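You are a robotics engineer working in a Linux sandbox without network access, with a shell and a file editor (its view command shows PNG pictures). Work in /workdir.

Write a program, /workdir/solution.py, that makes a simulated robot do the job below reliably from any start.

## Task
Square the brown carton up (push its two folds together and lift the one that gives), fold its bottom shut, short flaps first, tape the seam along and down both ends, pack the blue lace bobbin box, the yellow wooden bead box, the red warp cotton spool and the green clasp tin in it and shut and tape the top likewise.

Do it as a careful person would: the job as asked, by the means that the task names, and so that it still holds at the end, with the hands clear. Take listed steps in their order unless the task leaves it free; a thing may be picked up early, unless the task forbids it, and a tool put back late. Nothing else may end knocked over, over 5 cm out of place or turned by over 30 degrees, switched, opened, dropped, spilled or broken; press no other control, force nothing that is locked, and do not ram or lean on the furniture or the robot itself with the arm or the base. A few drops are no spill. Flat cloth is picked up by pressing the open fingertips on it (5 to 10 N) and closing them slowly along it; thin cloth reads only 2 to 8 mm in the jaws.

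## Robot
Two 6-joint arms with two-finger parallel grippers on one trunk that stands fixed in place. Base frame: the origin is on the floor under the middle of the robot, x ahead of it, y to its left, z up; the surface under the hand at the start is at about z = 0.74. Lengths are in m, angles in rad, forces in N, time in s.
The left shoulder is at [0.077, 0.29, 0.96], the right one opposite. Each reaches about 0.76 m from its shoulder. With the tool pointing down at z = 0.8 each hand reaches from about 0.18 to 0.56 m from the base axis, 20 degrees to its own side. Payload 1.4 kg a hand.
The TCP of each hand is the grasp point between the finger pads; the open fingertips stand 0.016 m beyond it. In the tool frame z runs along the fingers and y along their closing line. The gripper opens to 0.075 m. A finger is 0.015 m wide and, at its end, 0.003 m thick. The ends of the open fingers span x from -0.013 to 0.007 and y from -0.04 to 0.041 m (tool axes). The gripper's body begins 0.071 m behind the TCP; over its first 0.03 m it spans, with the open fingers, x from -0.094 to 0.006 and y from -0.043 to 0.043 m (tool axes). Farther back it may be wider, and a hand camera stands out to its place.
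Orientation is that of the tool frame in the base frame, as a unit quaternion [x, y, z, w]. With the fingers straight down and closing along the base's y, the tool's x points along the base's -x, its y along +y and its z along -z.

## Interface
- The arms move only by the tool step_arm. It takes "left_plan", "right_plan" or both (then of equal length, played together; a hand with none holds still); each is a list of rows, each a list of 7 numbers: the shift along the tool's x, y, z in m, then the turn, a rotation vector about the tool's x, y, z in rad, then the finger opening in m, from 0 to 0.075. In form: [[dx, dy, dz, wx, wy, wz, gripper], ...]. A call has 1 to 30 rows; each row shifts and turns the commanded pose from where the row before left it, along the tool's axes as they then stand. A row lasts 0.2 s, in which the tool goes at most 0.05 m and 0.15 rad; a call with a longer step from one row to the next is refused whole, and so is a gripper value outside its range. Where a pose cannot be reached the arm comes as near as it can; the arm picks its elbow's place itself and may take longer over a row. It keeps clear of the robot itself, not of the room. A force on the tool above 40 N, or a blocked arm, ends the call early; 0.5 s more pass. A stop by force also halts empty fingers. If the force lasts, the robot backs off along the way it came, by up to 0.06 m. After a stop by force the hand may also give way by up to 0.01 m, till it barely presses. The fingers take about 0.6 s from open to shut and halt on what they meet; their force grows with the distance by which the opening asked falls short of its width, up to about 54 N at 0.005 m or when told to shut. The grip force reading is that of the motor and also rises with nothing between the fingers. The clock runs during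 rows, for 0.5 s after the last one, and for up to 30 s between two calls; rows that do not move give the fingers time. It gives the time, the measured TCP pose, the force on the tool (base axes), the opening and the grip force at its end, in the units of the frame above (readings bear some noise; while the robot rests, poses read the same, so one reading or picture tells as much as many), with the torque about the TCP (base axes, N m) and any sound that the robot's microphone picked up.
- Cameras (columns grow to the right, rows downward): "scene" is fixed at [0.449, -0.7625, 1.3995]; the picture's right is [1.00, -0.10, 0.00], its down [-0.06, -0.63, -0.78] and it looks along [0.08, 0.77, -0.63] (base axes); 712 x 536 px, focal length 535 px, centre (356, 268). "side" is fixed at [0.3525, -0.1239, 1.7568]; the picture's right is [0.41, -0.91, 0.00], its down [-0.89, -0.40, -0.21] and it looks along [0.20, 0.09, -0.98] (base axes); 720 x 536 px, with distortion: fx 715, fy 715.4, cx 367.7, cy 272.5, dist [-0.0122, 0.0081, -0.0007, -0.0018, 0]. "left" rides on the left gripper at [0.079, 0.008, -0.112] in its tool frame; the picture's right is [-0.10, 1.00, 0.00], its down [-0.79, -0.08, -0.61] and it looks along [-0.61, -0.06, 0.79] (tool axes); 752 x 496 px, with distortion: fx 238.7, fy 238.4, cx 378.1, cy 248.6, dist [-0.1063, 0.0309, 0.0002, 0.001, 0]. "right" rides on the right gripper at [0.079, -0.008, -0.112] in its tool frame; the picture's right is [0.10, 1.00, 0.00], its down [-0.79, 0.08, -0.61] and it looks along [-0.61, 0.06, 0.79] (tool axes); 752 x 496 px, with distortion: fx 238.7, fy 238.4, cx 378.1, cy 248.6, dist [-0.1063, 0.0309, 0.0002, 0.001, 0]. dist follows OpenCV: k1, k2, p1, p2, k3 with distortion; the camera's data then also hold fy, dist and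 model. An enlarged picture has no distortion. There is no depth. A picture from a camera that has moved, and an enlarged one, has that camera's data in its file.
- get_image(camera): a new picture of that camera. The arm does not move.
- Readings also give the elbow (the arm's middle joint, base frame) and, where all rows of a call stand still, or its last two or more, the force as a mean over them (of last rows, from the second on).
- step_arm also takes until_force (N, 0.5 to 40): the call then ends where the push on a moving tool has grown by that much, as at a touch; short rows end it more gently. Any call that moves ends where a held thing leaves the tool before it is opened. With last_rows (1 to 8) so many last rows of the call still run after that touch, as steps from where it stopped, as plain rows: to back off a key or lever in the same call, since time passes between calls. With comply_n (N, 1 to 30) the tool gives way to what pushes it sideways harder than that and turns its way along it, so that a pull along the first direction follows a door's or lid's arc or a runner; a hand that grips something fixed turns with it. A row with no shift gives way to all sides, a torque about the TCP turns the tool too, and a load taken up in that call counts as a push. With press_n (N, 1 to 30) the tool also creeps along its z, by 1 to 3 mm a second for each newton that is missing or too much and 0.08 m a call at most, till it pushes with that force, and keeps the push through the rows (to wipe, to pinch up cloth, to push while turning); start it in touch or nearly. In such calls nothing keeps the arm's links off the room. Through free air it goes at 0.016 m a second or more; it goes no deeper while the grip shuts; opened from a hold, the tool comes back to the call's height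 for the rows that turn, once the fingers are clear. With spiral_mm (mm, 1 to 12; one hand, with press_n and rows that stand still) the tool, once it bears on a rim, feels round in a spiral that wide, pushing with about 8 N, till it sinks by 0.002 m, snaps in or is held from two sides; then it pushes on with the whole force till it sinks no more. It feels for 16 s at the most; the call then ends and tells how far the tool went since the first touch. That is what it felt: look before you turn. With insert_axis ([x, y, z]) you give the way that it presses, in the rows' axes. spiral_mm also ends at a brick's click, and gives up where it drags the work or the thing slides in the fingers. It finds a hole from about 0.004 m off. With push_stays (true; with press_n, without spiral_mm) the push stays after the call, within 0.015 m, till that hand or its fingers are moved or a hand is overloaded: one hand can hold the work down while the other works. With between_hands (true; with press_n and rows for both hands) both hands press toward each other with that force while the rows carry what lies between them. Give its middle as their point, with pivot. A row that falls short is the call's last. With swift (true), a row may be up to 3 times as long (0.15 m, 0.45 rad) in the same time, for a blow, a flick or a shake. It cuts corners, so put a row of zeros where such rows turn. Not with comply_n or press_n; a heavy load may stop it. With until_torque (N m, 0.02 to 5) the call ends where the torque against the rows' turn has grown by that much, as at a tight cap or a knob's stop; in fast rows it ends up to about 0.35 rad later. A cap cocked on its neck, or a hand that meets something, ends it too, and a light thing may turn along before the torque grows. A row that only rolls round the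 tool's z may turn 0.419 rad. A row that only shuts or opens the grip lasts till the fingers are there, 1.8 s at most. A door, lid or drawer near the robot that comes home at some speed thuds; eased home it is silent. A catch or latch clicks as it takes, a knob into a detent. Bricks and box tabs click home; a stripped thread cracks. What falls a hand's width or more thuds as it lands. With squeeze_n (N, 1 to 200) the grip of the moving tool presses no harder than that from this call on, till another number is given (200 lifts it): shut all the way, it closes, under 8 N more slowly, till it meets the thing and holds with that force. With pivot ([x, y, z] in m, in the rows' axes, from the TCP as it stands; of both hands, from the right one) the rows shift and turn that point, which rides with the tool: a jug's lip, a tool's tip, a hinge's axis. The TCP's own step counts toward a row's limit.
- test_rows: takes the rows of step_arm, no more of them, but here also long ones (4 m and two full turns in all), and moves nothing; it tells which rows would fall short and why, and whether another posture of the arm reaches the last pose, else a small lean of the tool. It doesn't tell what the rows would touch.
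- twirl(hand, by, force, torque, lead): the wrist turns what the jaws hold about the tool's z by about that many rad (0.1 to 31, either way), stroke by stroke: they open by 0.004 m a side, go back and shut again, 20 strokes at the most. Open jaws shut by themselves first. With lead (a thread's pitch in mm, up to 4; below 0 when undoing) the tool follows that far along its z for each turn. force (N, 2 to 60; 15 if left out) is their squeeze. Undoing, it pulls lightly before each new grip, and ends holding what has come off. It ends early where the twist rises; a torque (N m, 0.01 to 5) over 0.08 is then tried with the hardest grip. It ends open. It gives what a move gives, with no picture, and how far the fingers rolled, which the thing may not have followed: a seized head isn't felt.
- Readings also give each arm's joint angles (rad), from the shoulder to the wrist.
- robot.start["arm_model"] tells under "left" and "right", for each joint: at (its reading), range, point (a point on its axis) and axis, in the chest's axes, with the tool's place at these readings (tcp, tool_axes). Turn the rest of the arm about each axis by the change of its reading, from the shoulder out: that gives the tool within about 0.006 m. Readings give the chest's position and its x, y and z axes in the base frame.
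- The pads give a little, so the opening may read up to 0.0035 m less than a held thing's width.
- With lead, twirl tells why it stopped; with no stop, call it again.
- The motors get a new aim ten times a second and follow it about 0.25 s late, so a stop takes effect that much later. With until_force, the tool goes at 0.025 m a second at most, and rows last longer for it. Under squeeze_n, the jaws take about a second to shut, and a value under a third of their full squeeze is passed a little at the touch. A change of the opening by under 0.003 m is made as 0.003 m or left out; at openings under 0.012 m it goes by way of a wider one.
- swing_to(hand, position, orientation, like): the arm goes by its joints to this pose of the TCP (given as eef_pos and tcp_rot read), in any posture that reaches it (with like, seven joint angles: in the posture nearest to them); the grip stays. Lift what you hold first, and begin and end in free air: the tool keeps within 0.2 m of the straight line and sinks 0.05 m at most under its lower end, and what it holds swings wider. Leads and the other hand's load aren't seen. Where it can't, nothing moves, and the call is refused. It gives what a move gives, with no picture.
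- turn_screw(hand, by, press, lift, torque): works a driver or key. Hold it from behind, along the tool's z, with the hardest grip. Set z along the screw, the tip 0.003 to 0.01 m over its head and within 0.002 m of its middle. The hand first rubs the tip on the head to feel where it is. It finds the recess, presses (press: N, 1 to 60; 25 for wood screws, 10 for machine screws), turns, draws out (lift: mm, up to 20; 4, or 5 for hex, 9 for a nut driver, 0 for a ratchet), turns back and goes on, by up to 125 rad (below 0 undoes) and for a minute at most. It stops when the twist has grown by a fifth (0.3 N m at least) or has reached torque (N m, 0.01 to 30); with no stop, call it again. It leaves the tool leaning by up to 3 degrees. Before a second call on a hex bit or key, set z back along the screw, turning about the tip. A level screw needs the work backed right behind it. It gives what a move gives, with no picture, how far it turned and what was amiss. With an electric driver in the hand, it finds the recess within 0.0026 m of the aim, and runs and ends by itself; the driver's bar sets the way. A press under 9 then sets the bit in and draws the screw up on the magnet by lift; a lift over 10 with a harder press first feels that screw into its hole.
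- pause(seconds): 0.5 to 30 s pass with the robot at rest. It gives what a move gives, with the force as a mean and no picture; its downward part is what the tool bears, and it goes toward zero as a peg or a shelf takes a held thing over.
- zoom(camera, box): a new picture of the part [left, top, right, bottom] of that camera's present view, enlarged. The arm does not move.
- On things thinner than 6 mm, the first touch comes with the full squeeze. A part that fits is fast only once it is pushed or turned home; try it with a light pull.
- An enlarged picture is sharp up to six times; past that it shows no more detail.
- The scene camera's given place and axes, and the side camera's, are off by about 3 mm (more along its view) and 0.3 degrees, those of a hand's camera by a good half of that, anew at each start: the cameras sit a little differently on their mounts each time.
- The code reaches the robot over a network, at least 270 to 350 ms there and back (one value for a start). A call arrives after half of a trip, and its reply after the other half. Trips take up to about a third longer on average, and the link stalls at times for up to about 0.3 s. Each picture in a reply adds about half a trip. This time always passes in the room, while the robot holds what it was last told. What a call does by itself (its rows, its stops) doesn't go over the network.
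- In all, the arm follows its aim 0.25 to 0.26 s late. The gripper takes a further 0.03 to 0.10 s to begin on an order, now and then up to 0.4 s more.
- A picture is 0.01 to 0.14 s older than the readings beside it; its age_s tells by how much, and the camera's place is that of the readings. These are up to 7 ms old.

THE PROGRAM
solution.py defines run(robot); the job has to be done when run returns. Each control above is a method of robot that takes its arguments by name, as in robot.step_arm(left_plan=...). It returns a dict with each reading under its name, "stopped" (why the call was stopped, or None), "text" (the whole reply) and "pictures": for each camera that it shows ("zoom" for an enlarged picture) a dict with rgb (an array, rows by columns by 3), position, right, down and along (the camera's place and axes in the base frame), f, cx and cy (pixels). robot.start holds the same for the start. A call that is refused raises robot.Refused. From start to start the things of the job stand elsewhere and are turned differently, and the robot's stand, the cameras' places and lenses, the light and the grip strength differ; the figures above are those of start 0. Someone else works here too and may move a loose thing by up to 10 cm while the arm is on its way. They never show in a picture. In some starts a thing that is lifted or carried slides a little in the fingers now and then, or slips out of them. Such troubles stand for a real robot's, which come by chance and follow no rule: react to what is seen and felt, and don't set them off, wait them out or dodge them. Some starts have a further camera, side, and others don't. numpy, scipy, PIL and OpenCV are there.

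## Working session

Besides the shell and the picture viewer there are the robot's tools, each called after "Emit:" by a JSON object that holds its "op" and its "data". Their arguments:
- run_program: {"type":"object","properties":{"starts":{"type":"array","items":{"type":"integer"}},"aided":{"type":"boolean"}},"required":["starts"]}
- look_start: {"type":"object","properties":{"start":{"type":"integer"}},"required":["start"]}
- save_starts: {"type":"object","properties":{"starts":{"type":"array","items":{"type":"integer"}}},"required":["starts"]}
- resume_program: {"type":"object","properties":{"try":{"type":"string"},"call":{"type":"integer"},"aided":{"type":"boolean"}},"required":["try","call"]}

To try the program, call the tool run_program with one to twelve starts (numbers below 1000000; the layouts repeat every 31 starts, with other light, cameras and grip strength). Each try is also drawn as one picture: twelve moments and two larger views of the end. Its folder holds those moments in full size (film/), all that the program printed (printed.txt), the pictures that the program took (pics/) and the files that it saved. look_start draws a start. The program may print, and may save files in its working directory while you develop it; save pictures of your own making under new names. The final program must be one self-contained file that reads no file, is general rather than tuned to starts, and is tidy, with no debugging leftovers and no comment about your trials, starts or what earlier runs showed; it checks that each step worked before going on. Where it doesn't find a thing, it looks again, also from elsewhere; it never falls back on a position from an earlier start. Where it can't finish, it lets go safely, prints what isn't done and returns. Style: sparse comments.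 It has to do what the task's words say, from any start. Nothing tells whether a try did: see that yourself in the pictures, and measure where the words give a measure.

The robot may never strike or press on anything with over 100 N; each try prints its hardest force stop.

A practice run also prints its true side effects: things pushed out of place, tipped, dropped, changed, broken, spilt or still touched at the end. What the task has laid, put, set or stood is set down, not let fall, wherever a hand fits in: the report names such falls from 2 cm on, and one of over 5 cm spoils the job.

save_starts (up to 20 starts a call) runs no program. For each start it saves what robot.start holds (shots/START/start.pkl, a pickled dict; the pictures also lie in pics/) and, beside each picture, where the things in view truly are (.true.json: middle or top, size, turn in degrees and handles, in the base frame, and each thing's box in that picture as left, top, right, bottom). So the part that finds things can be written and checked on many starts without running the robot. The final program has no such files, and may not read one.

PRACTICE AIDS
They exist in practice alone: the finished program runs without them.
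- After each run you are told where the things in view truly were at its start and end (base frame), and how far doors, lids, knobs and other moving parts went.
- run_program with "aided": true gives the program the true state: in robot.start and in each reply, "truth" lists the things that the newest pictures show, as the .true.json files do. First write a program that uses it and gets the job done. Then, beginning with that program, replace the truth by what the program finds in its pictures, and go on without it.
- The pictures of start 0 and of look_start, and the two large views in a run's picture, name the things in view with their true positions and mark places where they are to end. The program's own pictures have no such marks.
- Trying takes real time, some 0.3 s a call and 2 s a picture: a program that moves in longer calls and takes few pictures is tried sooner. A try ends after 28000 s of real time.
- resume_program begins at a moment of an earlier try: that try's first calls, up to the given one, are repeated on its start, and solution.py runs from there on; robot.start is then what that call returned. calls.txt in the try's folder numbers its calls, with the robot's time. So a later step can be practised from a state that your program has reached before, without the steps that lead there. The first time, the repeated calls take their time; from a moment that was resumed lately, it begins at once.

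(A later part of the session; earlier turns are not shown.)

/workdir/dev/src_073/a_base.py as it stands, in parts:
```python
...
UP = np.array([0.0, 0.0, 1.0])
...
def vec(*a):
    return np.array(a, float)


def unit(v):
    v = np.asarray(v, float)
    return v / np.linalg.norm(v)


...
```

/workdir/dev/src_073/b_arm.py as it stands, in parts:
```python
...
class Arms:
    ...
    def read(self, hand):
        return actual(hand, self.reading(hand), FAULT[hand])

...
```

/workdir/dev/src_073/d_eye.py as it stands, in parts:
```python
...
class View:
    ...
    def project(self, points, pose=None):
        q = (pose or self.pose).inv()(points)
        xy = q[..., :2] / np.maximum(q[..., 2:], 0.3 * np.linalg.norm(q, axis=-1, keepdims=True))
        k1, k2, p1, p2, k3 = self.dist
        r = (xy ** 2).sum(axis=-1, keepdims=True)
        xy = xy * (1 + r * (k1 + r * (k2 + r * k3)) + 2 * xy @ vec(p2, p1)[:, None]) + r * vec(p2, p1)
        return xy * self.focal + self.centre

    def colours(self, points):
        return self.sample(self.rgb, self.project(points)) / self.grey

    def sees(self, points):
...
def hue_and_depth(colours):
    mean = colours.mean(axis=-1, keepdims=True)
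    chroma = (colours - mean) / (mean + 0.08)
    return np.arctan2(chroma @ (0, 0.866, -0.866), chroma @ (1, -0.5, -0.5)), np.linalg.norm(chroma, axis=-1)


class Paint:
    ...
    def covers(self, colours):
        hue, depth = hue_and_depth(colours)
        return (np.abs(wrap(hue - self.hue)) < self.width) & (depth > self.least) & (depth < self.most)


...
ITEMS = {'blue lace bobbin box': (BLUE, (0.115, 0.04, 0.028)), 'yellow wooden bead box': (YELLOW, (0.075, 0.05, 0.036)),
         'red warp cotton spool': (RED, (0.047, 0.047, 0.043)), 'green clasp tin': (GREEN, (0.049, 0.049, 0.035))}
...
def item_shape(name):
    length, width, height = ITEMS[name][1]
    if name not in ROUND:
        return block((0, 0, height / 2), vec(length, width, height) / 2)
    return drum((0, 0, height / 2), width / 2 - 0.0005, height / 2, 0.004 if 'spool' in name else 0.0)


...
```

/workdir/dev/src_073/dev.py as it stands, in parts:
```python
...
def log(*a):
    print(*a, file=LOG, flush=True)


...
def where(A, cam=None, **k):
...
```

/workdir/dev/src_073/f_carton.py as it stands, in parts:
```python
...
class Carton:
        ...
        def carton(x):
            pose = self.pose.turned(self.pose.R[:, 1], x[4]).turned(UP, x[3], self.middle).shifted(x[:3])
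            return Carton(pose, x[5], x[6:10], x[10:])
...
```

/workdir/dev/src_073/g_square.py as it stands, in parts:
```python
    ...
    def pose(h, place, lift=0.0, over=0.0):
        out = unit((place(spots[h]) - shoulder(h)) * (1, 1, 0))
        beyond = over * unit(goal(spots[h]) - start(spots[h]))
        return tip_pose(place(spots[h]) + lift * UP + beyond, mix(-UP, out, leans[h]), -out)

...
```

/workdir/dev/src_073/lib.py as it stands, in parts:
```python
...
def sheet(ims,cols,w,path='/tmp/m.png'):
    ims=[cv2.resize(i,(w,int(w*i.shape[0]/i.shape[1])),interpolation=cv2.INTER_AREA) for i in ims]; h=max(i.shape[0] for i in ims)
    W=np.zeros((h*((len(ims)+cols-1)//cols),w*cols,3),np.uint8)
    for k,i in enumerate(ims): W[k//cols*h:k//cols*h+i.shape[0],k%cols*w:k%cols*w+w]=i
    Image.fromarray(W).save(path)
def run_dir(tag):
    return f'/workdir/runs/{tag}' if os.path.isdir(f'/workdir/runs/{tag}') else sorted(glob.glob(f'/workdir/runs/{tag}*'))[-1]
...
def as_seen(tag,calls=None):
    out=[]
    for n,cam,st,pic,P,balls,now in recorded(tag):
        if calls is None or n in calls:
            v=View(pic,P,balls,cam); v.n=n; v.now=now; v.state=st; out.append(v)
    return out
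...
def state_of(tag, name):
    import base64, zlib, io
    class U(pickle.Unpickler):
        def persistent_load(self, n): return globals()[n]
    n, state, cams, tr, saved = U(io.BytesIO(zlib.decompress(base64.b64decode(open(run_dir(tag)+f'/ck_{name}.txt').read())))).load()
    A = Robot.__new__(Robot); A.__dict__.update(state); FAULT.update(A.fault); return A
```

View /tmp/m.png

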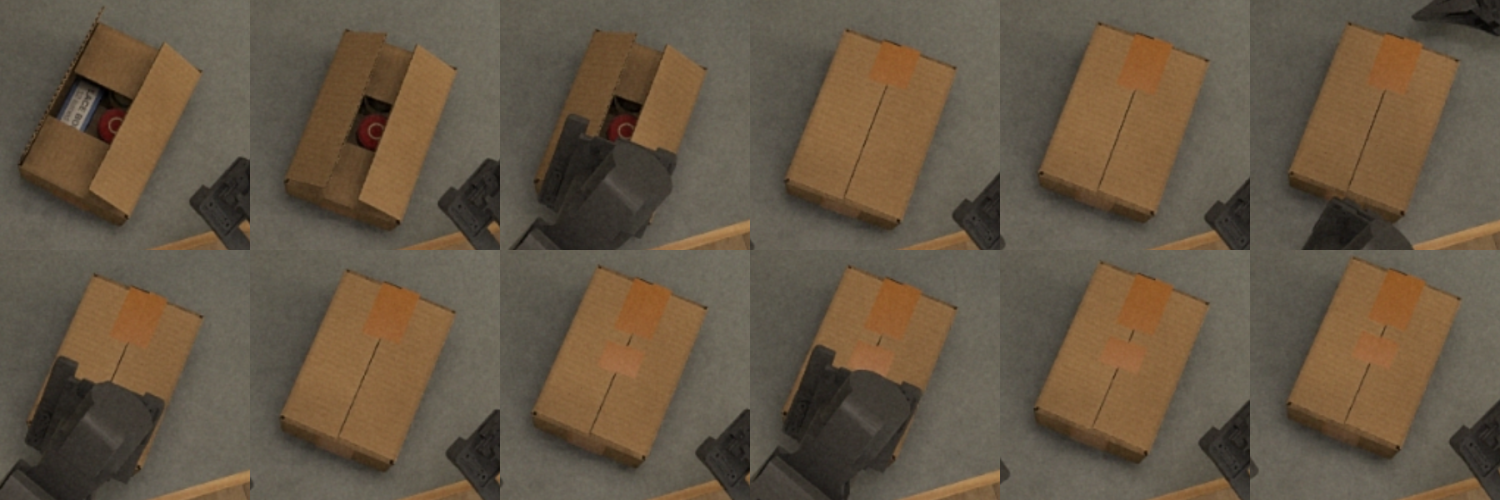

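```bash
cd /workdir; cat > dev/strokes.py <<'E'
import sys,re,glob
for tag in sys.argv[1:]:
    for d in sorted(glob.glob(f'/workdir/runs/{tag}*')):
        L=open(d+'/log.txt').read().split('\n'); rs=[i for i,l in enumerate(L) if l.startswith('   roller')]
        for k in range(0,len(rs)-2,3):
            a,b,c=rs[k:k+3]
            f=lambda l: re.search(r'e\[[^|]*',l)[0][2:]+' F'+re.search(r'F\[([^\]]*)',l)[1]
            r=lambda l: ' '.join(re.search(r'\[([^\]]*)\]',l)[1].replace('.','').split())+' L'+' '.join(l.split(']')[1].split()[1::2])
            t=next(l for l in L[c:] if l.startswith('   taped') or 'SETBACK' in l)
            print(d[-2:],'|',f(L[a-1]),'R',r(L[a]),'|',f(L[b-1]),'R',r(L[b]),'| left',f(L[b+3]),'|',f(L[c-1]),'R',r(L[c]),'|',t.strip()[6:14])
E
python3 dev/strokes.py 073
```

```text
16 | 27 -28 -2 F0 -5 -4 R 1 -112 -58 L-1 0 -0 | 7 -1 12 F4 -0 5 R 3 -29 17 L12 1 -0 | left -3 -15 27 F2 1 15 | -6 13 -5 F-4 4 -1 R 1 114 -56 L58 0 0 | [0.4019 
16 | 31 -22 -2 F4 -3 -5 R 5 -112 -57 L-1 1 -1 | 8 0 10 F4 -0 4 R 3 -27 16 L11 0 -0 | left 3 -14 24 F-0 0 11 | -7 12 -6 F-4 2 -2 R 4 116 -59 L57 1 -1 | [0.4088 
25 | 28 -24 -4 F6 -6 -2 R 5 -109 -59 L-1 1 -0 | 10 -1 12 F2 -1 6 R 5 -30 17 L11 1 -0 | left -2 -13 28 F1 2 15 | -5 16 -6 F-2 3 -2 R 4 115 -58 L57 0 0 | [0.4216 
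25 | 29 -23 -3 F5 -3 -3 R 4 -108 -58 L-1 0 -1 | 7 -0 7 F4 -2 4 R -1 -25 13 L10 -0 -0 | left -1 -12 25 F1 2 13 | -7 15 -7 F-4 2 -2 R 3 116 -60 L57 1 -0 | [0.402  
26 | 28 -26 -4 F4 -6 -4 R 3 -113 -60 L-0 1 -0 | 10 0 14 F4 -1 6 R 8 -33 20 L13 1 -0 | left -2 -15 28 F2 2 16 | -7 15 -6 F-3 2 -2 R 1 117 -59 L57 0 1 | [0.3633 
26 | 26 -25 -2 F2 -4 -5 R 4 -111 -59 L-1 1 -0 | 9 0 12 F4 -0 6 R 5 -30 17 L12 1 -0 | left -1 -12 24 F-0 1 14 | -6 17 -8 F-4 3 -2 R 5 120 -63 L56 1 0 | [0.3569 
27 | 27 -26 -4 F7 -5 -3 R 4 -111 -59 L-1 1 0 | 9 -0 14 F1 -2 6 R 7 -31 19 L12 1 -0 | left -3 -15 28 F1 0 14 | -6 14 -7 F-5 2 -1 R 2 116 -59 L57 0 0 | [0.4351 
27 | 29 -23 -2 F8 -5 -4 R 5 -110 -57 L-1 1 -0 | 7 0 10 F3 -0 4 R 2 -26 15 L11 0 -0 | left 1 -15 24 F2 2 12 | -9 15 -8 F-5 3 -1 R 6 119 -60 L57 1 -0 | [0.4341 
28 | 26 -28 -4 F3 -5 -4 R 2 -111 -60 L-1 1 -0 | 9 -2 12 F3 -1 5 R 6 -33 17 L12 1 -0 | left -3 -14 27 F-5 3 13 | -6 14 -7 F-3 2 -2 R 2 114 -58 L58 1 -0 | [0.0347 
28 | 28 -24 -1 F1 -4 -6 R 7 -112 -57 L-0 1 -1 | 5 0 8 F3 -1 4 R 1 -24 13 L11 0 -0 | left -2 -15 27 F-0 1 12 | -7 12 -6 F-3 2 -2 R -3 111 -56 L58 -0 1 | [0.0178 
28 | 28 -25 -3 F6 -5 -3 R 6 -115 -59 L0 1 -1 | 8 -1 11 F4 -1 3 R 4 -27 16 L11 1 -0 | left -3 -14 27 F-2 3 13 | -4 13 -6 F-4 2 -1 R 0 110 -55 L58 -0 1 | [0.4193 
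28 | 28 -25 -3 F3 -5 -4 R 7 -114 -59 L0 1 -0 | 8 -0 11 F3 -1 6 R 5 -29 17 L12 1 -0 | left -2 -14 27 F-4 3 12 | -6 13 -7 F-3 2 -1 R -1 112 -57 L58 -0 0 | [0.4227 
28 | 25 -25 -1 F3 -4 -2 R 4 -108 -57 L-1 1 -1 | 5 -0 7 F3 -1 4 R 0 -23 12 L11 0 -0 | left -0 -13 23 F-3 3 11 | -7 15 -6 F-5 4 -2 R 3 117 -60 L57 1 0 | [0.3994 
29 | 28 -25 -3 F4 -5 -5 R 5 -111 -59 L-1 1 -0 | 10 -2 13 F3 -2 7 R 7 -34 18 L12 1 -1 | left -3 -14 26 F1 0 15 | -6 14 -6 F-4 4 -2 R 4 116 -60 L57 1 0 | [0.4093 
29 | 24 -25 -4 F5 -6 -3 R 1 -107 -61 L-1 0 -1 | 8 -1 9 F1 -2 4 R 4 -29 14 L12 1 -0 | left -1 -14 23 F3 1 12 | -6 18 -6 F-4 3 -1 R 5 120 -61 L56 1 -0 | [0.3882 
30 | 24 -25 -5 F7 -6 -4 R 3 -108 -60 L-1 1 -0 | 6 -1 10 F3 -1 4 R 3 -28 16 L12 1 -0 | left -3 -15 29 F-3 4 16 | -7 16 -6 F-3 3 -1 R 4 117 -59 L57 1 0 | [0.4051 
30 | 27 -22 -2 F8 -6 -4 R 7 -108 -58 L-1 1 -0 | 6 1 7 F0 -1 1 R 3 -24 13 L11 1 -0 | left 2 -15 27 F1 2 14 | -8 19 -6 F-5 3 -1 R 9 120 -60 L57 1 -0 | [0.4111 
35 | 30 -23 -4 F9 -4 -3 R 4 -108 -58 L-2 1 -0 | 11 0 13 F4 -0 6 R 7 -32 18 L12 1 -0 | left -1 -15 28 F1 1 16 | -7 14 -5 F-4 3 -2 R 5 116 -56 L57 1 0 | [0.4292 
35 | 28 -23 -2 F8 -4 -4 R 6 -109 -58 L-1 1 -1 | 7 1 11 F5 0 3 R 5 -25 15 L11 1 -0 | left -2 -15 23 F-3 4 14 | -8 15 -5 F-5 3 -0 R 5 119 -59 L57 1 -0 | [0.4201 
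37 | 25 -25 -4 F8 -5 -4 R 3 -109 -59 L-1 1 -0 | 6 -1 12 F3 -1 6 R 3 -28 17 L12 1 -1 | left -4 -15 27 F-0 2 14 | -6 15 -5 F-1 1 -2 R 3 116 -58 L57 1 0 | [0.4151 
37 | 26 -23 -1 F5 -5 -4 R 6 -108 -58 L-1 1 -1 | 8 1 10 F3 -0 3 R 5 -26 15 L11 1 -0 | left -2 -15 23 F0 1 14 | -6 19 -8 F-5 3 -1 R 7 120 -61 L57 1 -0 | [0.3982 
41 | 28 -24 -5 F9 -6 -3 R 5 -110 -60 L-1 1 -0 | 5 1 9 F2 -0 5 R 2 -23 15 L11 0 -0 | left -2 -16 28 F0 2 15 | -6 13 -5 F-5 1 -2 R 1 114 -57 L57 0 0 | [0.414 0
41 | 29 -23 -2 F3 -4 -6 R 6 -110 -58 L-1 1 -1 | 7 -2 5 F4 -1 3 R -2 -24 11 L10 -0 -0 | left 1 -15 24 F-3 3 14 | -9 12 -7 F-3 2 -2 R -2 115 -59 L58 -0 0 | [0.0082 
41 | 29 -21 -2 F8 -4 -4 R 7 -111 -58 L-0 1 -1 | 4 0 5 F2 -1 3 R -2 -20 11 L10 -0 0 | left 1 -14 24 F-1 4 15 | -6 7 -7 F-4 2 -1 R -8 106 -55 L59 -1 1 | [-0.0002
41 | 29 -24 -2 F6 -5 -4 R 6 -115 -58 L0 1 -1 | 3 1 6 F3 -0 4 R -3 -18 11 L10 -1 -0 | left 1 -13 24 F-3 3 13 | -6 10 -5 F-5 2 -0 R -4 109 -55 L58 -1 1 | [0.008  
41 | 29 -26 -2 F9 -5 -3 R 4 -114 -59 L-0 1 -0 | 4 1 5 F3 -0 3 R -1 -20 11 L10 -0 -0 | left 2 -14 24 F0 2 14 | -7 11 -7 F-5 3 -6 R -4 111 -56 L59 -1 1 | [0.0144 
41 | 30 -25 -1 F7 -4 -4 R 7 -115 -58 L0 2 -1 | 4 -1 6 F3 -1 3 R -3 -20 12 L10 -0 0 | left 1 -14 24 F0 1 12 | -7 10 -8 F-3 1 -1 R -5 110 -57 L59 -1 1 | [0.0039 
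41 | 30 -24 -1 F6 -5 -5 R 7 -115 -57 L0 1 -1 | 4 -1 6 F3 -1 3 R -2 -21 12 L10 -0 -0 | left 1 -14 24 F0 4 15 | -7 10 -7 F-3 -0 -1 R -5 110 -56 L59 -1 1 | [0.0124 
41 | 30 -24 -0 F3 -4 -5 R 8 -116 -57 L1 1 -1 | 2 -0 5 F3 -0 2 R -4 -17 11 L10 -0 -0 | left 1 -15 25 F-3 4 14 | -7 8 -7 F-1 1 -1 R -6 108 -55 L59 -1 1 | [0.0118 
41 | 26 -24 -1 F2 -4 -5 R 5 -110 -58 L-0 1 -0 | 7 2 11 F4 -0 5 R 5 -25 16 L11 1 -0 | left -2 -15 23 F-4 4 12 | -8 17 -8 F-3 4 -7 R 2 119 -62 L57 0 0 | [0.4097 
54 | 26 -24 -2 F4 -5 -4 R 6 -108 -57 L-1 1 -0 | 10 1 13 F2 -1 4 R 8 -33 18 L13 1 -0 | left -1 -15 28 F-0 1 15 | -7 18 -6 F-2 2 -1 R 5 119 -59 L57 1 0 | [0.3968 
54 | 29 -22 -2 F6 -6 -5 R 9 -108 -58 L-1 2 -0 | 8 1 9 F2 -0 4 R 4 -26 15 L11 1 -0 | left 2 -15 24 F-3 3 14 | -7 18 -6 F-5 3 -2 R 7 120 -61 L56 1 -0 | [0.3914 
```

```bash
cd /workdir; python3 - <<'E'
exec(open('/workdir/src/lib.py').read())
ims=[]
for s in (25,26,27,29,30,35,37,54):
    tag=f'073_start{s}'
    A=state_of(tag,'s14'); V=as_seen(tag)
    n=int([l for l in open(run_dir(tag)+'/log.txt') if 'MARK s14' in l][0].split()[-1])
    V=[v for v in V if n-8<v.n<=n]
    for end in (-1,1):
        x,z=np.meshgrid(np.linspace(-0.05,0.05,180),np.linspace(0.005,-0.105,200))
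        P=A.carton.pose(np.dstack([x,0*x+end*0.1015,z]))
        c=P[100,90]
        v=max(V,key=lambda v: v.sees(np.array([c]))[0]*(unit(v.pose.p-c)@A.carton.pose.R[:,1])*end*v.focal[0]/np.linalg.norm(v.pose.p-c))
        im=v.colours(P); d=hue_and_depth(cv2.GaussianBlur(im,(0,0),2))[1]
        lo,hi=np.percentile(d,(3,99.5)); g=(np.clip((d-lo)/(hi-lo),0,1)*255).astype(np.uint8)
        g=cv2.cvtColor(g,cv2.COLOR_GRAY2RGB)
        for k in range(0,11): cv2.line(g,(0,int((0.005+k*0.01)/0.11*200)),(12,int((0.005+k*0.01)/0.11*200)),(255,0,0))
        ims.append(g)
sheet(ims,8,180)
E
```

```text
(no output)
```

View /tmp/m.png

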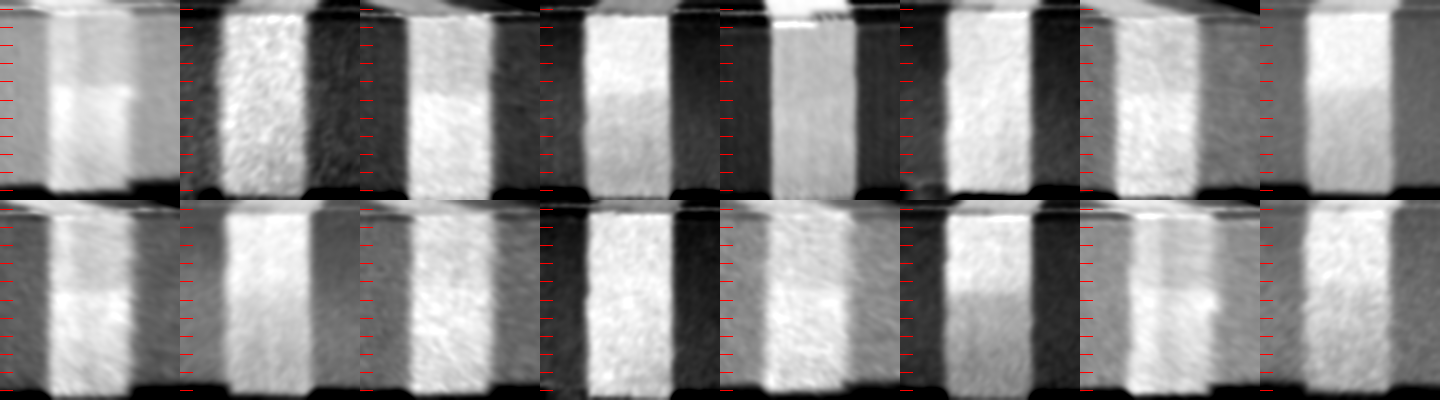

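```bash
cd /workdir; for s in 16 35 25 26 27 28 29 30 37 54; do echo "== $s"; grep -E '!!|span|stopped' runs/073_start$s/log.txt | cut -c1-190 | head -22; done
```

```text
== 16
#136 t233 l [399 -46 881] e[3 -0 3|-0 -1 0] F[0 0 1] o19.5 ['stopped in row 15 (right hand): the held thing left the tool; the commanded pose is now the measured one']
   span 6 0.1285
   span 6 0.1319
   span 10 0.1262
   span 14 0.101
!!SETBACK shut a long flap stays up
   span 6 0.1117
== 35
!!SETBACK put_aside the blue lace bobbin box has moved
   span 6 0.1293
   span 6 0.134
   span 10 0.1277
   span 14 0.0978
== 25
   span 6 0.1275
   span 6 0.1334
   span 10 0.1307
   span 14 0.1095
== 26
#124 t206 l [403 -33 879] e[43 38 1|0 0 -22] F[-1 0 0] o20.7 ['stopped in row 1 (right hand): the held thing left the tool; the commanded pose is now the measured one']
   span 6 0.128
!!SETBACK pack the fingers missed the red warp cotton spool
!!SETBACK pack the red warp cotton spool has moved
   span 6 0.1315
   span 10 0.1252
   span 14 0.1003
== 27
#28 t62 r [447 -577 781] e[-1 -1 20|-0 0 -1] F[3 -2 6] o21.8 ['stopped in row 3 (right hand): the force on the tool passed its limit at 40 N (the readings are from after the']
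!!SETBACK ready_gun an arm was stopped: stopped in row 3 (right hand): the force on the tool passed its limit at 40 N (the readings are from after the stop); the commanded pose is now the me
#132 t233 l [402 -35 881] e[6 10 2|-0 -0 -13] F[-1 1 0] o20.7 ['stopped in row 6 (right hand): the held thing left the tool; the commanded pose is now the measured one']
   span 6 0.1299
!!SETBACK pack the red warp cotton spool has moved
!!SETBACK pack the carton has moved
   span 6 0.1324
   span 10 0.1279
   span 14 0.0999
== 28
!!SETBACK shut a short flap stays up
   span 6 0.1269
!!SETBACK seal the tape does not cover the seam and both ends
#227 t402 r [442 -564 908] e[0 1 -4|-0 1 0] F[0 0 -0] o0.0 ['stopped in row 7 (right hand): the held thing left the tool; the commanded pose is now the measured one']
!!SETBACK seal the gun slipped from the fingers
!!SETBACK seal the tape does not cover the seam and both ends
!!SETBACK seal the tape gun has slid in the fingers
!!SETBACK seal the gun has moved
!!SETBACK seal the tape does not cover the seam and both ends
!!SETBACK seal the tape gun has slid in the fingers
   span 6 0.1264
!!SETBACK seal the tape gun has slid in the fingers
== 29
   span 6 0.1266
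#312 t531 l [340 199 827] e[-2 1 1|-0 0 -0] F[-2 0 -1] o31.4 ['stopped in row 3 (left hand): the held thing left the tool; the commanded pose is now the measured one']
!!SETBACK pack the blue lace bobbin box slipped from the fingers
#399 t689 r [400 56 864] e[0 1 1|-0 -0 -0] F[-1 0 0] o27.6 ['stopped in row 4 (right hand): the held thing left the tool; the commanded pose is now the measured one']
!!SETBACK pack the yellow wooden bead box slipped from the fingers
   span 6 0.1302
== 30
   span 6 0.1287
!!SETBACK pack the blue lace bobbin box has moved
   span 6 0.1321
   span 10 0.1258
   span 14 0.0994
== 37
   span 6 0.1284
!!SETBACK pack the carton has moved
   !!route right 2 0.004 [-0.047  0.202]
!!SETBACK pack the green clasp tin has moved
   span 6 0.1338
   span 10 0.1285
   span 14 0.0988
== 54
!!SETBACK shut a short flap stays up
   span 6 0.1258
   span 6 0.1306
   span 10 0.1268
   span 14 0.1029
```

```bash
cd /workdir; awk '/STEP 1 /,/STEP 2 /' runs/073_start27/log.txt | cut -c1-200 | head -24; echo; awk '/STEP 13 /,/STEP 14 /' runs/073_start16/log.txt | cut -c1-150 | sed -n '18,52p'; grep -B8 -A3 '!!route' runs/073_start37/log.txt | cut -c1-170
```

```text
==== STEP 1 make room t 45.0
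#21 t50 r [541 -414 837] e[1 2 0|0 -0 -0] F[-8 2 0] o50.0 
   spot gun [ 0.6115 -0.367   0.3938] [ 0.6147 -0.3691  0.3973] 0.57 72 ([0.614, -0.372, 0.769], 22.0, 0)
#23 t52 r [547 -415 799] e[0 2 2|1 -0 -0] F[-2 0 1] o50.0 
#24 t54 r [549 -415 762] e[0 1 2|0 -0 -0] F[-2 0 2] o50.0 
#25 t55 r [550 -416 762] e[1 1 1|0 -0 -0] F[7 -2 2] o21.8 
#26 t59 r [448 -575 788] e[0 1 -2|-0 0 -0] F[6 -2 -0] o21.8 
#27 t60 r [448 -575 783] e[-1 1 9|-0 0 -1] F[2 -1 16] o21.8 
#28 t62 r [447 -577 781] e[-1 -1 20|-0 0 -1] F[3 -2 6] o21.8 ['stopped in row 3 (right hand): the force on the tool passed its limit at 40 N (the readings are from after the']
!!SETBACK ready_gun an arm was stopped: stopped in row 3 (right hand): the force on the tool passed its limit at 40 N (the readings are from after the stop); the commanded pose is now the measured one
#29 t63 l [364 28 921] e[0 0 -0|0 -0 0] F[-1 -0 -0] o75.1 
#30 t64 l [353 39 996] e[2 0 -3|-0 0 0] F[-1 0 -3] o75.1 
#32 t68 l [352 289 971] e[1 0 -0|-0 0 0] F[2 0 2] o75.1 
#33 t69 r [444 -581 863] e[-2 -2 -8|-0 1 0] F[-0 0 -6] o21.8 
#34 t71 r [541 -418 840] e[-7 -3 -2|-1 2 0] F[-9 1 -5] o21.8 
#36 t73 r [540 -418 840] e[-8 -3 -2|-1 2 0] F[-7 2 -4] o21.8 
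#37 t75 r [544 -418 780] e[-5 -2 6|-1 1 0] F[-9 0 7] o21.8 
#38 t76 r [542 -418 777] e[-7 -2 16|-1 1 0] F[2 -3 21] o21.8 
#39 t78 r [547 -416 762] e[-2 -1 1|-0 0 0] F[-1 -0 0] o49.6 
#40 t80 r [542 -418 835] e[-1 0 -2|-0 0 -0] F[-3 1 -1] o49.6 
#41 t81 r [541 -418 835] e[-1 -0 0|-0 0 -0] F[-1 0 0] o57.8 
#42 t83 r [535 -419 911] e[0 1 -3|0 0 -0] F[1 -0 -2] o57.8 
#44 t86 r [535 -422 838] e[-2 -2 2|-0 0 -0] F[-7 2 -1] o49.6 
   spot gun [ 0.6147 -0.3691  0.3973] [ 0.6134 -0.3692  0.4163] 0.64 87 ([0.615, -0.371, 0.769], 23.0, 0)

#473 t850 r [478 -341 890] e[1 -3 -0|-0 0 -0] F[0 1 -1] o65.0 
#474 t854 l [438 -93 819] e[3 -3 3|-1 -1 0] F[2 -2 4] o31.0 
#474 t854 r [464 -283 831] e[-2 4 4|2 0 0] F[-1 1 4] o65.0 
#475 t856 r [466 -277 818] e[1 2 2|1 -0 0] F[-3 2 1] o40.0 
#476 t862 l [404 -50 818] e[5 -3 3|-1 -1 1] F[-1 4 2] o29.8 
#476 t862 r [542 -178 817] e[-2 -6 2|-1 0 -1] F[-2 -2 4] o29.1 
#477 t864 l [372 -52 904] e[-0 -0 -2|-0 0 -0] F[1 -0 -2] o65.0 
#477 t864 r [543 -203 903] e[0 -3 -3|-0 -0 -0] F[-1 1 -1] o65.0 
#478 t871 l [376 80 973] e[-1 2 -2|0 1 1] F[3 -1 0] o74.9 
#478 t871 r [327 -203 988] e[-2 1 2|0 -0 0] F[1 -1 2] o74.9 
   carton [ 0.4633 -0.1253  0.811 ] [46. -0.  3. -3. -1. 90. 90. 87. 87. 95. 95.] 0.74
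   TRUE  [ 0.462 -0.128  0.791] 47 bb=90 bt=1 bw=93 fb=90 ft=-1 lb=90 lt=85 lw=87 rb=90 rt=84 rw=87
   gone 0.99 6.9
   gone 0.13 2.5
#483 t879 l [517 -27 855] e[2 -2 2|-0 -0 -0] F[-0 1 2] o0.0 
#483 t879 r [375 -198 909] e[-0 -3 -1|-1 -0 0] F[-1 1 0] o0.0 
   carton [ 0.4636 -0.1262  0.8073] [46.  0.  3. -3. -2. 90. 90. 87. 87. 95. 95.] 0.72
#488 t883 l [496 -44 846] e[8 3 -4|1 -1 2] F[5 1 -2] o0.0 
#488 t883 r [397 -172 910] e[-7 -4 -2|-1 2 0] F[-0 -5 1] o0.0 
#489 t884 l [496 -45 846] e[14 5 -6|2 -2 3] F[4 4 -1] o0.0 
#489 t884 r [403 -161 906] e[-13 -2 -2|-0 3 0] F[-9 -5 3] o0.0 
   span 6 0.1319
#490 t886 l [493 -47 847] e[21 7 -9|3 -4 5] F[7 6 -0] o0.0 
#490 t886 r [405 -161 905] e[-15 -2 -3|-0 4 1] F[-3 -5 2] o0.0 
   span 10 0.1262
#491 t888 l [473 -53 851] e[12 5 -8|2 -2 3] F[1 6 -1] o0.0 
#491 t888 r [416 -164 903] e[-8 -6 -6|-1 2 -0] F[-3 -3 -0] o0.0 
   span 14 0.101
#492 t891 l [497 -45 848] e[-0 -1 0|-0 0 -0] F[-2 2 1] o0.0 
#492 t891 r [430 -140 857] e[1 4 11|3 -0 0] F[-5 -2 9] o0.0 
#493 t892 l [509 -33 905] e[1 -1 -2|-0 -0 0] F[-1 -0 -3] o0.0 
#493 t892 r [430 -144 857] e[7 9 14|4 -2 1] F[-0 2 4] o0.0 
#494 t897 l [482 -66 836] e[26 10 -1|2 -4 5] F[4 9 3] o0.0 
#494 t897 r [426 -146 856] e[2 7 14|4 -1 0] F[-3 -3 11] o0.0 
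   long tips [array([ 0.051 ,  0.0155, -0.0186]), array([-0.0316,  0.0169, -0.001 ])]
#452 t813 l [403 54 829] e[-0 2 -1|0 1 -0] F[3 -1 -2] o48.4 
#453 t815 l [404 54 777] e[1 1 0|-0 0 -0] F[0 0 1] o48.4 
#454 t816 l [404 53 766] e[1 1 2|-0 0 -0] F[-2 1 5] o48.4 
#455 t819 l [404 53 766] e[1 1 2|-0 0 -0] F[0 0 0] o70.2 
#456 t820 l [404 54 837] e[0 1 -3|-0 0 -0] F[2 -0 -1] o70.2 
   spot green clasp tin [0.405  0.055  1.0678] [0.4072 0.0549 1.0678] 0.65 66 ([0.407, 0.052, 0.758], -35.0, 0)
#458 t824 l [350 288 971] e[-1 -1 -1|-0 1 0] F[4 1 1] o70.2 
   pack green clasp tin [35. 32.  4.  6.] [ 0.0107 -0.1686 -0.0001 -0.0662] 0.43
   !!route right 2 0.004 [-0.047  0.202]
#459 t832 r [410 9 834] e[-2 -0 1|0 -0 -0] F[1 -0 0] o74.9 
   spot green clasp tin [0.4072 0.0549 1.0678] [0.4072 0.0549 1.0678] 0.0 0 ([0.407, 0.052, 0.758], -35.0, 0)
#461 t836 r [351 -289 972] e[-0 1 0|0 0 1] F[3 0 1] o74.9 
```

View /workdir/runs/073_start27/film.png

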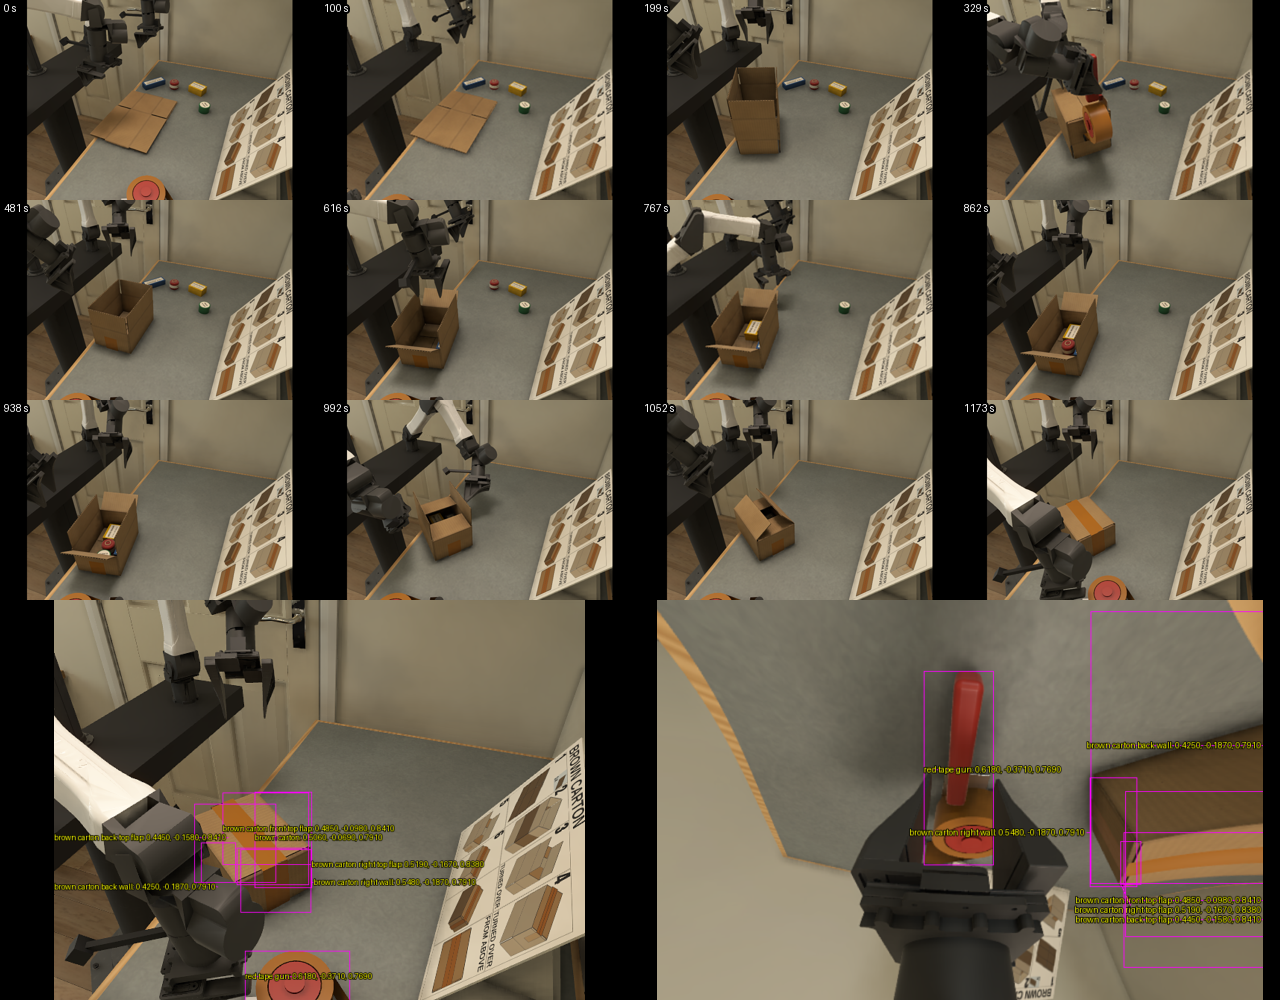

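```bash
cd /workdir; cat > dev/t_packed.py <<'E'
exec(open('/workdir/src/lib.py').read())
def coloured(v,name,pose):
    uv=v.project(pose(item_shape(name)))
    mask=cv2.fillConvexPoly(np.zeros(v.rgb.shape[:2],np.uint8),cv2.convexHull(np.rint(uv).astype(np.int32)),1)>0
    return ITEMS[name][0].covers(v.rgb[mask]/v.grey).mean() if mask.any() else 0
for s in (16,35,25,26,27,28,29,30,37,54,41):
    tag=f'073_start{s}'; V=as_seen(tag); row=[]
    for k,name in enumerate(ITEMS):
        A=state_of(tag,f's{9+k}')
        n=int([l for l in open(run_dir(tag)+'/log.txt') if f'MARK s{9+k} ' in l][0].split()[-1])
        v=[v for v in V if v.n<=n and v.name=='right'][-1]
        row.append(f"{coloured(v,name,A.carton.pose*A.packed[name]):.2f} {np.round(A.packed[name].p[:2]*1000)}")
    print(s,row)
E
python3 dev/t_packed.py; cat > dev/t_taped.py <<'E'
exec(open('/workdir/src/lib.py').read())
def profile(c,views,points,normal):
    best=None
    for v in views:
        lines=[c.pose(vec(*points)+(x,0,0)) for x in (-0.048,-0.011,0.011,0.048)]
        seen=np.all([v.sees(l) for l in lines],axis=0)
        facing=unit(v.pose.p-lines[1].mean(axis=0))@c.pose.R@normal
        if facing>0.35 and seen.sum()>3:
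            d=np.array([hue_and_depth(v.colours(l))[1] for l in lines])
            r=np.where(seen,d[1:3].min(axis=0)-d[::3].min(axis=0),np.nan)
            best=r if best is None else np.fmax(best,r)
    return best
for s in (16,35,25,26,27,28,29,30,37,54,41):
    tag=f'073_start{s}'; V=as_seen(tag)
    for k in 5,14:
        A=state_of(tag,f's{k}')
        n=int([l for l in open(run_dir(tag)+'/log.txt') if f'MARK s{k} ' in l][0].split()[-1])
        vs=[v for v in V if n-8<v.n<=n]
        top=profile(A.carton,vs,[(0,y,0.002) for y in np.linspace(-0.085,0.085,12)],UP)
        ends=[profile(A.carton,vs,[(0,e*0.1015,z) for z in np.linspace(-0.04,-0.01,8)],vec(0,e,0)) for e in (1,-1)]
        print(s,k,*[f'{np.nanmin(p):.2f}/{np.nanmedian(p):.2f}/{np.isnan(p).sum()}' for p in [top]+ends])
E
python3 dev/t_taped.py
```

```text
16 ['0.35 [44. 18.]', '0.46 [-13.  59.]', '0.72 [-10.  -4.]', '0.09 [ -0. -61.]']
35 ['0.32 [37. 19.]', '0.46 [-20.  49.]', '0.70 [-14.  -6.]', '0.09 [ -1. -60.]']
25 ['0.27 [39. 11.]', '0.48 [-14.  53.]', '0.72 [-13.  -7.]', '0.06 [ -8. -62.]']
26 ['0.30 [47. 13.]', '0.47 [-10.  53.]', '0.74 [-5. -5.]', '0.09 [ -1. -61.]']
27 ['0.23 [49. 17.]', '0.43 [-9. 52.]', '0.68 [-1. -8.]', '0.12 [  2. -61.]']
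28 ['0.28 [45. 16.]', '0.39 [-15.  50.]', '0.76 [-7. -8.]', '0.06 [ -1. -61.]']
29 ['0.31 [50. 20.]', '0.48 [-6. 53.]', '0.75 [-2. -8.]', '0.13 [  5. -60.]']
30 ['0.33 [45. 18.]', '0.49 [-11.  48.]', '0.72 [-11.  -9.]', '0.09 [ -1. -62.]']
37 ['0.27 [44. 14.]', '0.41 [-12.  48.]', '0.69 [ -9. -10.]', '0.08 [ -2. -62.]']
54 ['0.26 [49. 17.]', '0.42 [-6. 52.]', '0.72 [-8. -6.]', '0.06 [ -0. -59.]']
41 ['0.32 [46. 11.]', '0.00 [60. 20.]', '0.77 [-6. -8.]', '0.06 [ -2. -60.]']
16 5 0.39/0.40/0 0.44/0.46/0 0.26/0.27/0
16 14 0.39/0.40/0 0.35/0.37/0 0.21/0.23/0
35 5 0.41/0.43/0 0.43/0.49/0 0.22/0.25/0
35 14 0.39/0.42/0 0.46/0.50/0 0.24/0.26/0
25 5 0.40/0.44/0 0.41/0.44/0 0.22/0.24/0
25 14 0.36/0.41/0 0.32/0.37/0 0.17/0.19/0
26 5 0.34/0.37/0 0.50/0.51/0 0.33/0.34/0
26 14 0.32/0.38/0 0.44/0.48/0 0.29/0.31/0
27 5 0.42/0.44/0 0.45/0.48/0 0.28/0.29/0
27 14 0.42/0.44/0 0.39/0.40/0 0.26/0.28/0
28 5 0.40/0.42/0 0.47/0.49/0 0.15/0.21/0
28 14 0.38/0.40/0 0.46/0.48/0 0.17/0.19/0
29 5 0.37/0.40/0 0.45/0.46/0 0.23/0.26/0
29 14 0.36/0.38/0 0.38/0.42/0 0.19/0.25/0
30 5 0.40/0.41/0 0.45/0.46/0 0.27/0.30/0
30 14 0.37/0.41/0 0.34/0.37/0 0.20/0.23/0
37 5 0.39/0.41/0 0.44/0.45/0 0.19/0.23/0
37 14 0.37/0.40/0 0.36/0.42/0 0.16/0.20/0
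54 5 0.38/0.41/0 0.43/0.49/0 0.20/0.23/0
54 14 0.37/0.41/0 0.35/0.38/0 0.09/0.12/0
41 5 0.40/0.41/0 0.42/0.46/0 0.23/0.25/0
41 14 0.39/0.41/0 0.36/0.44/0 0.21/0.23/0
```

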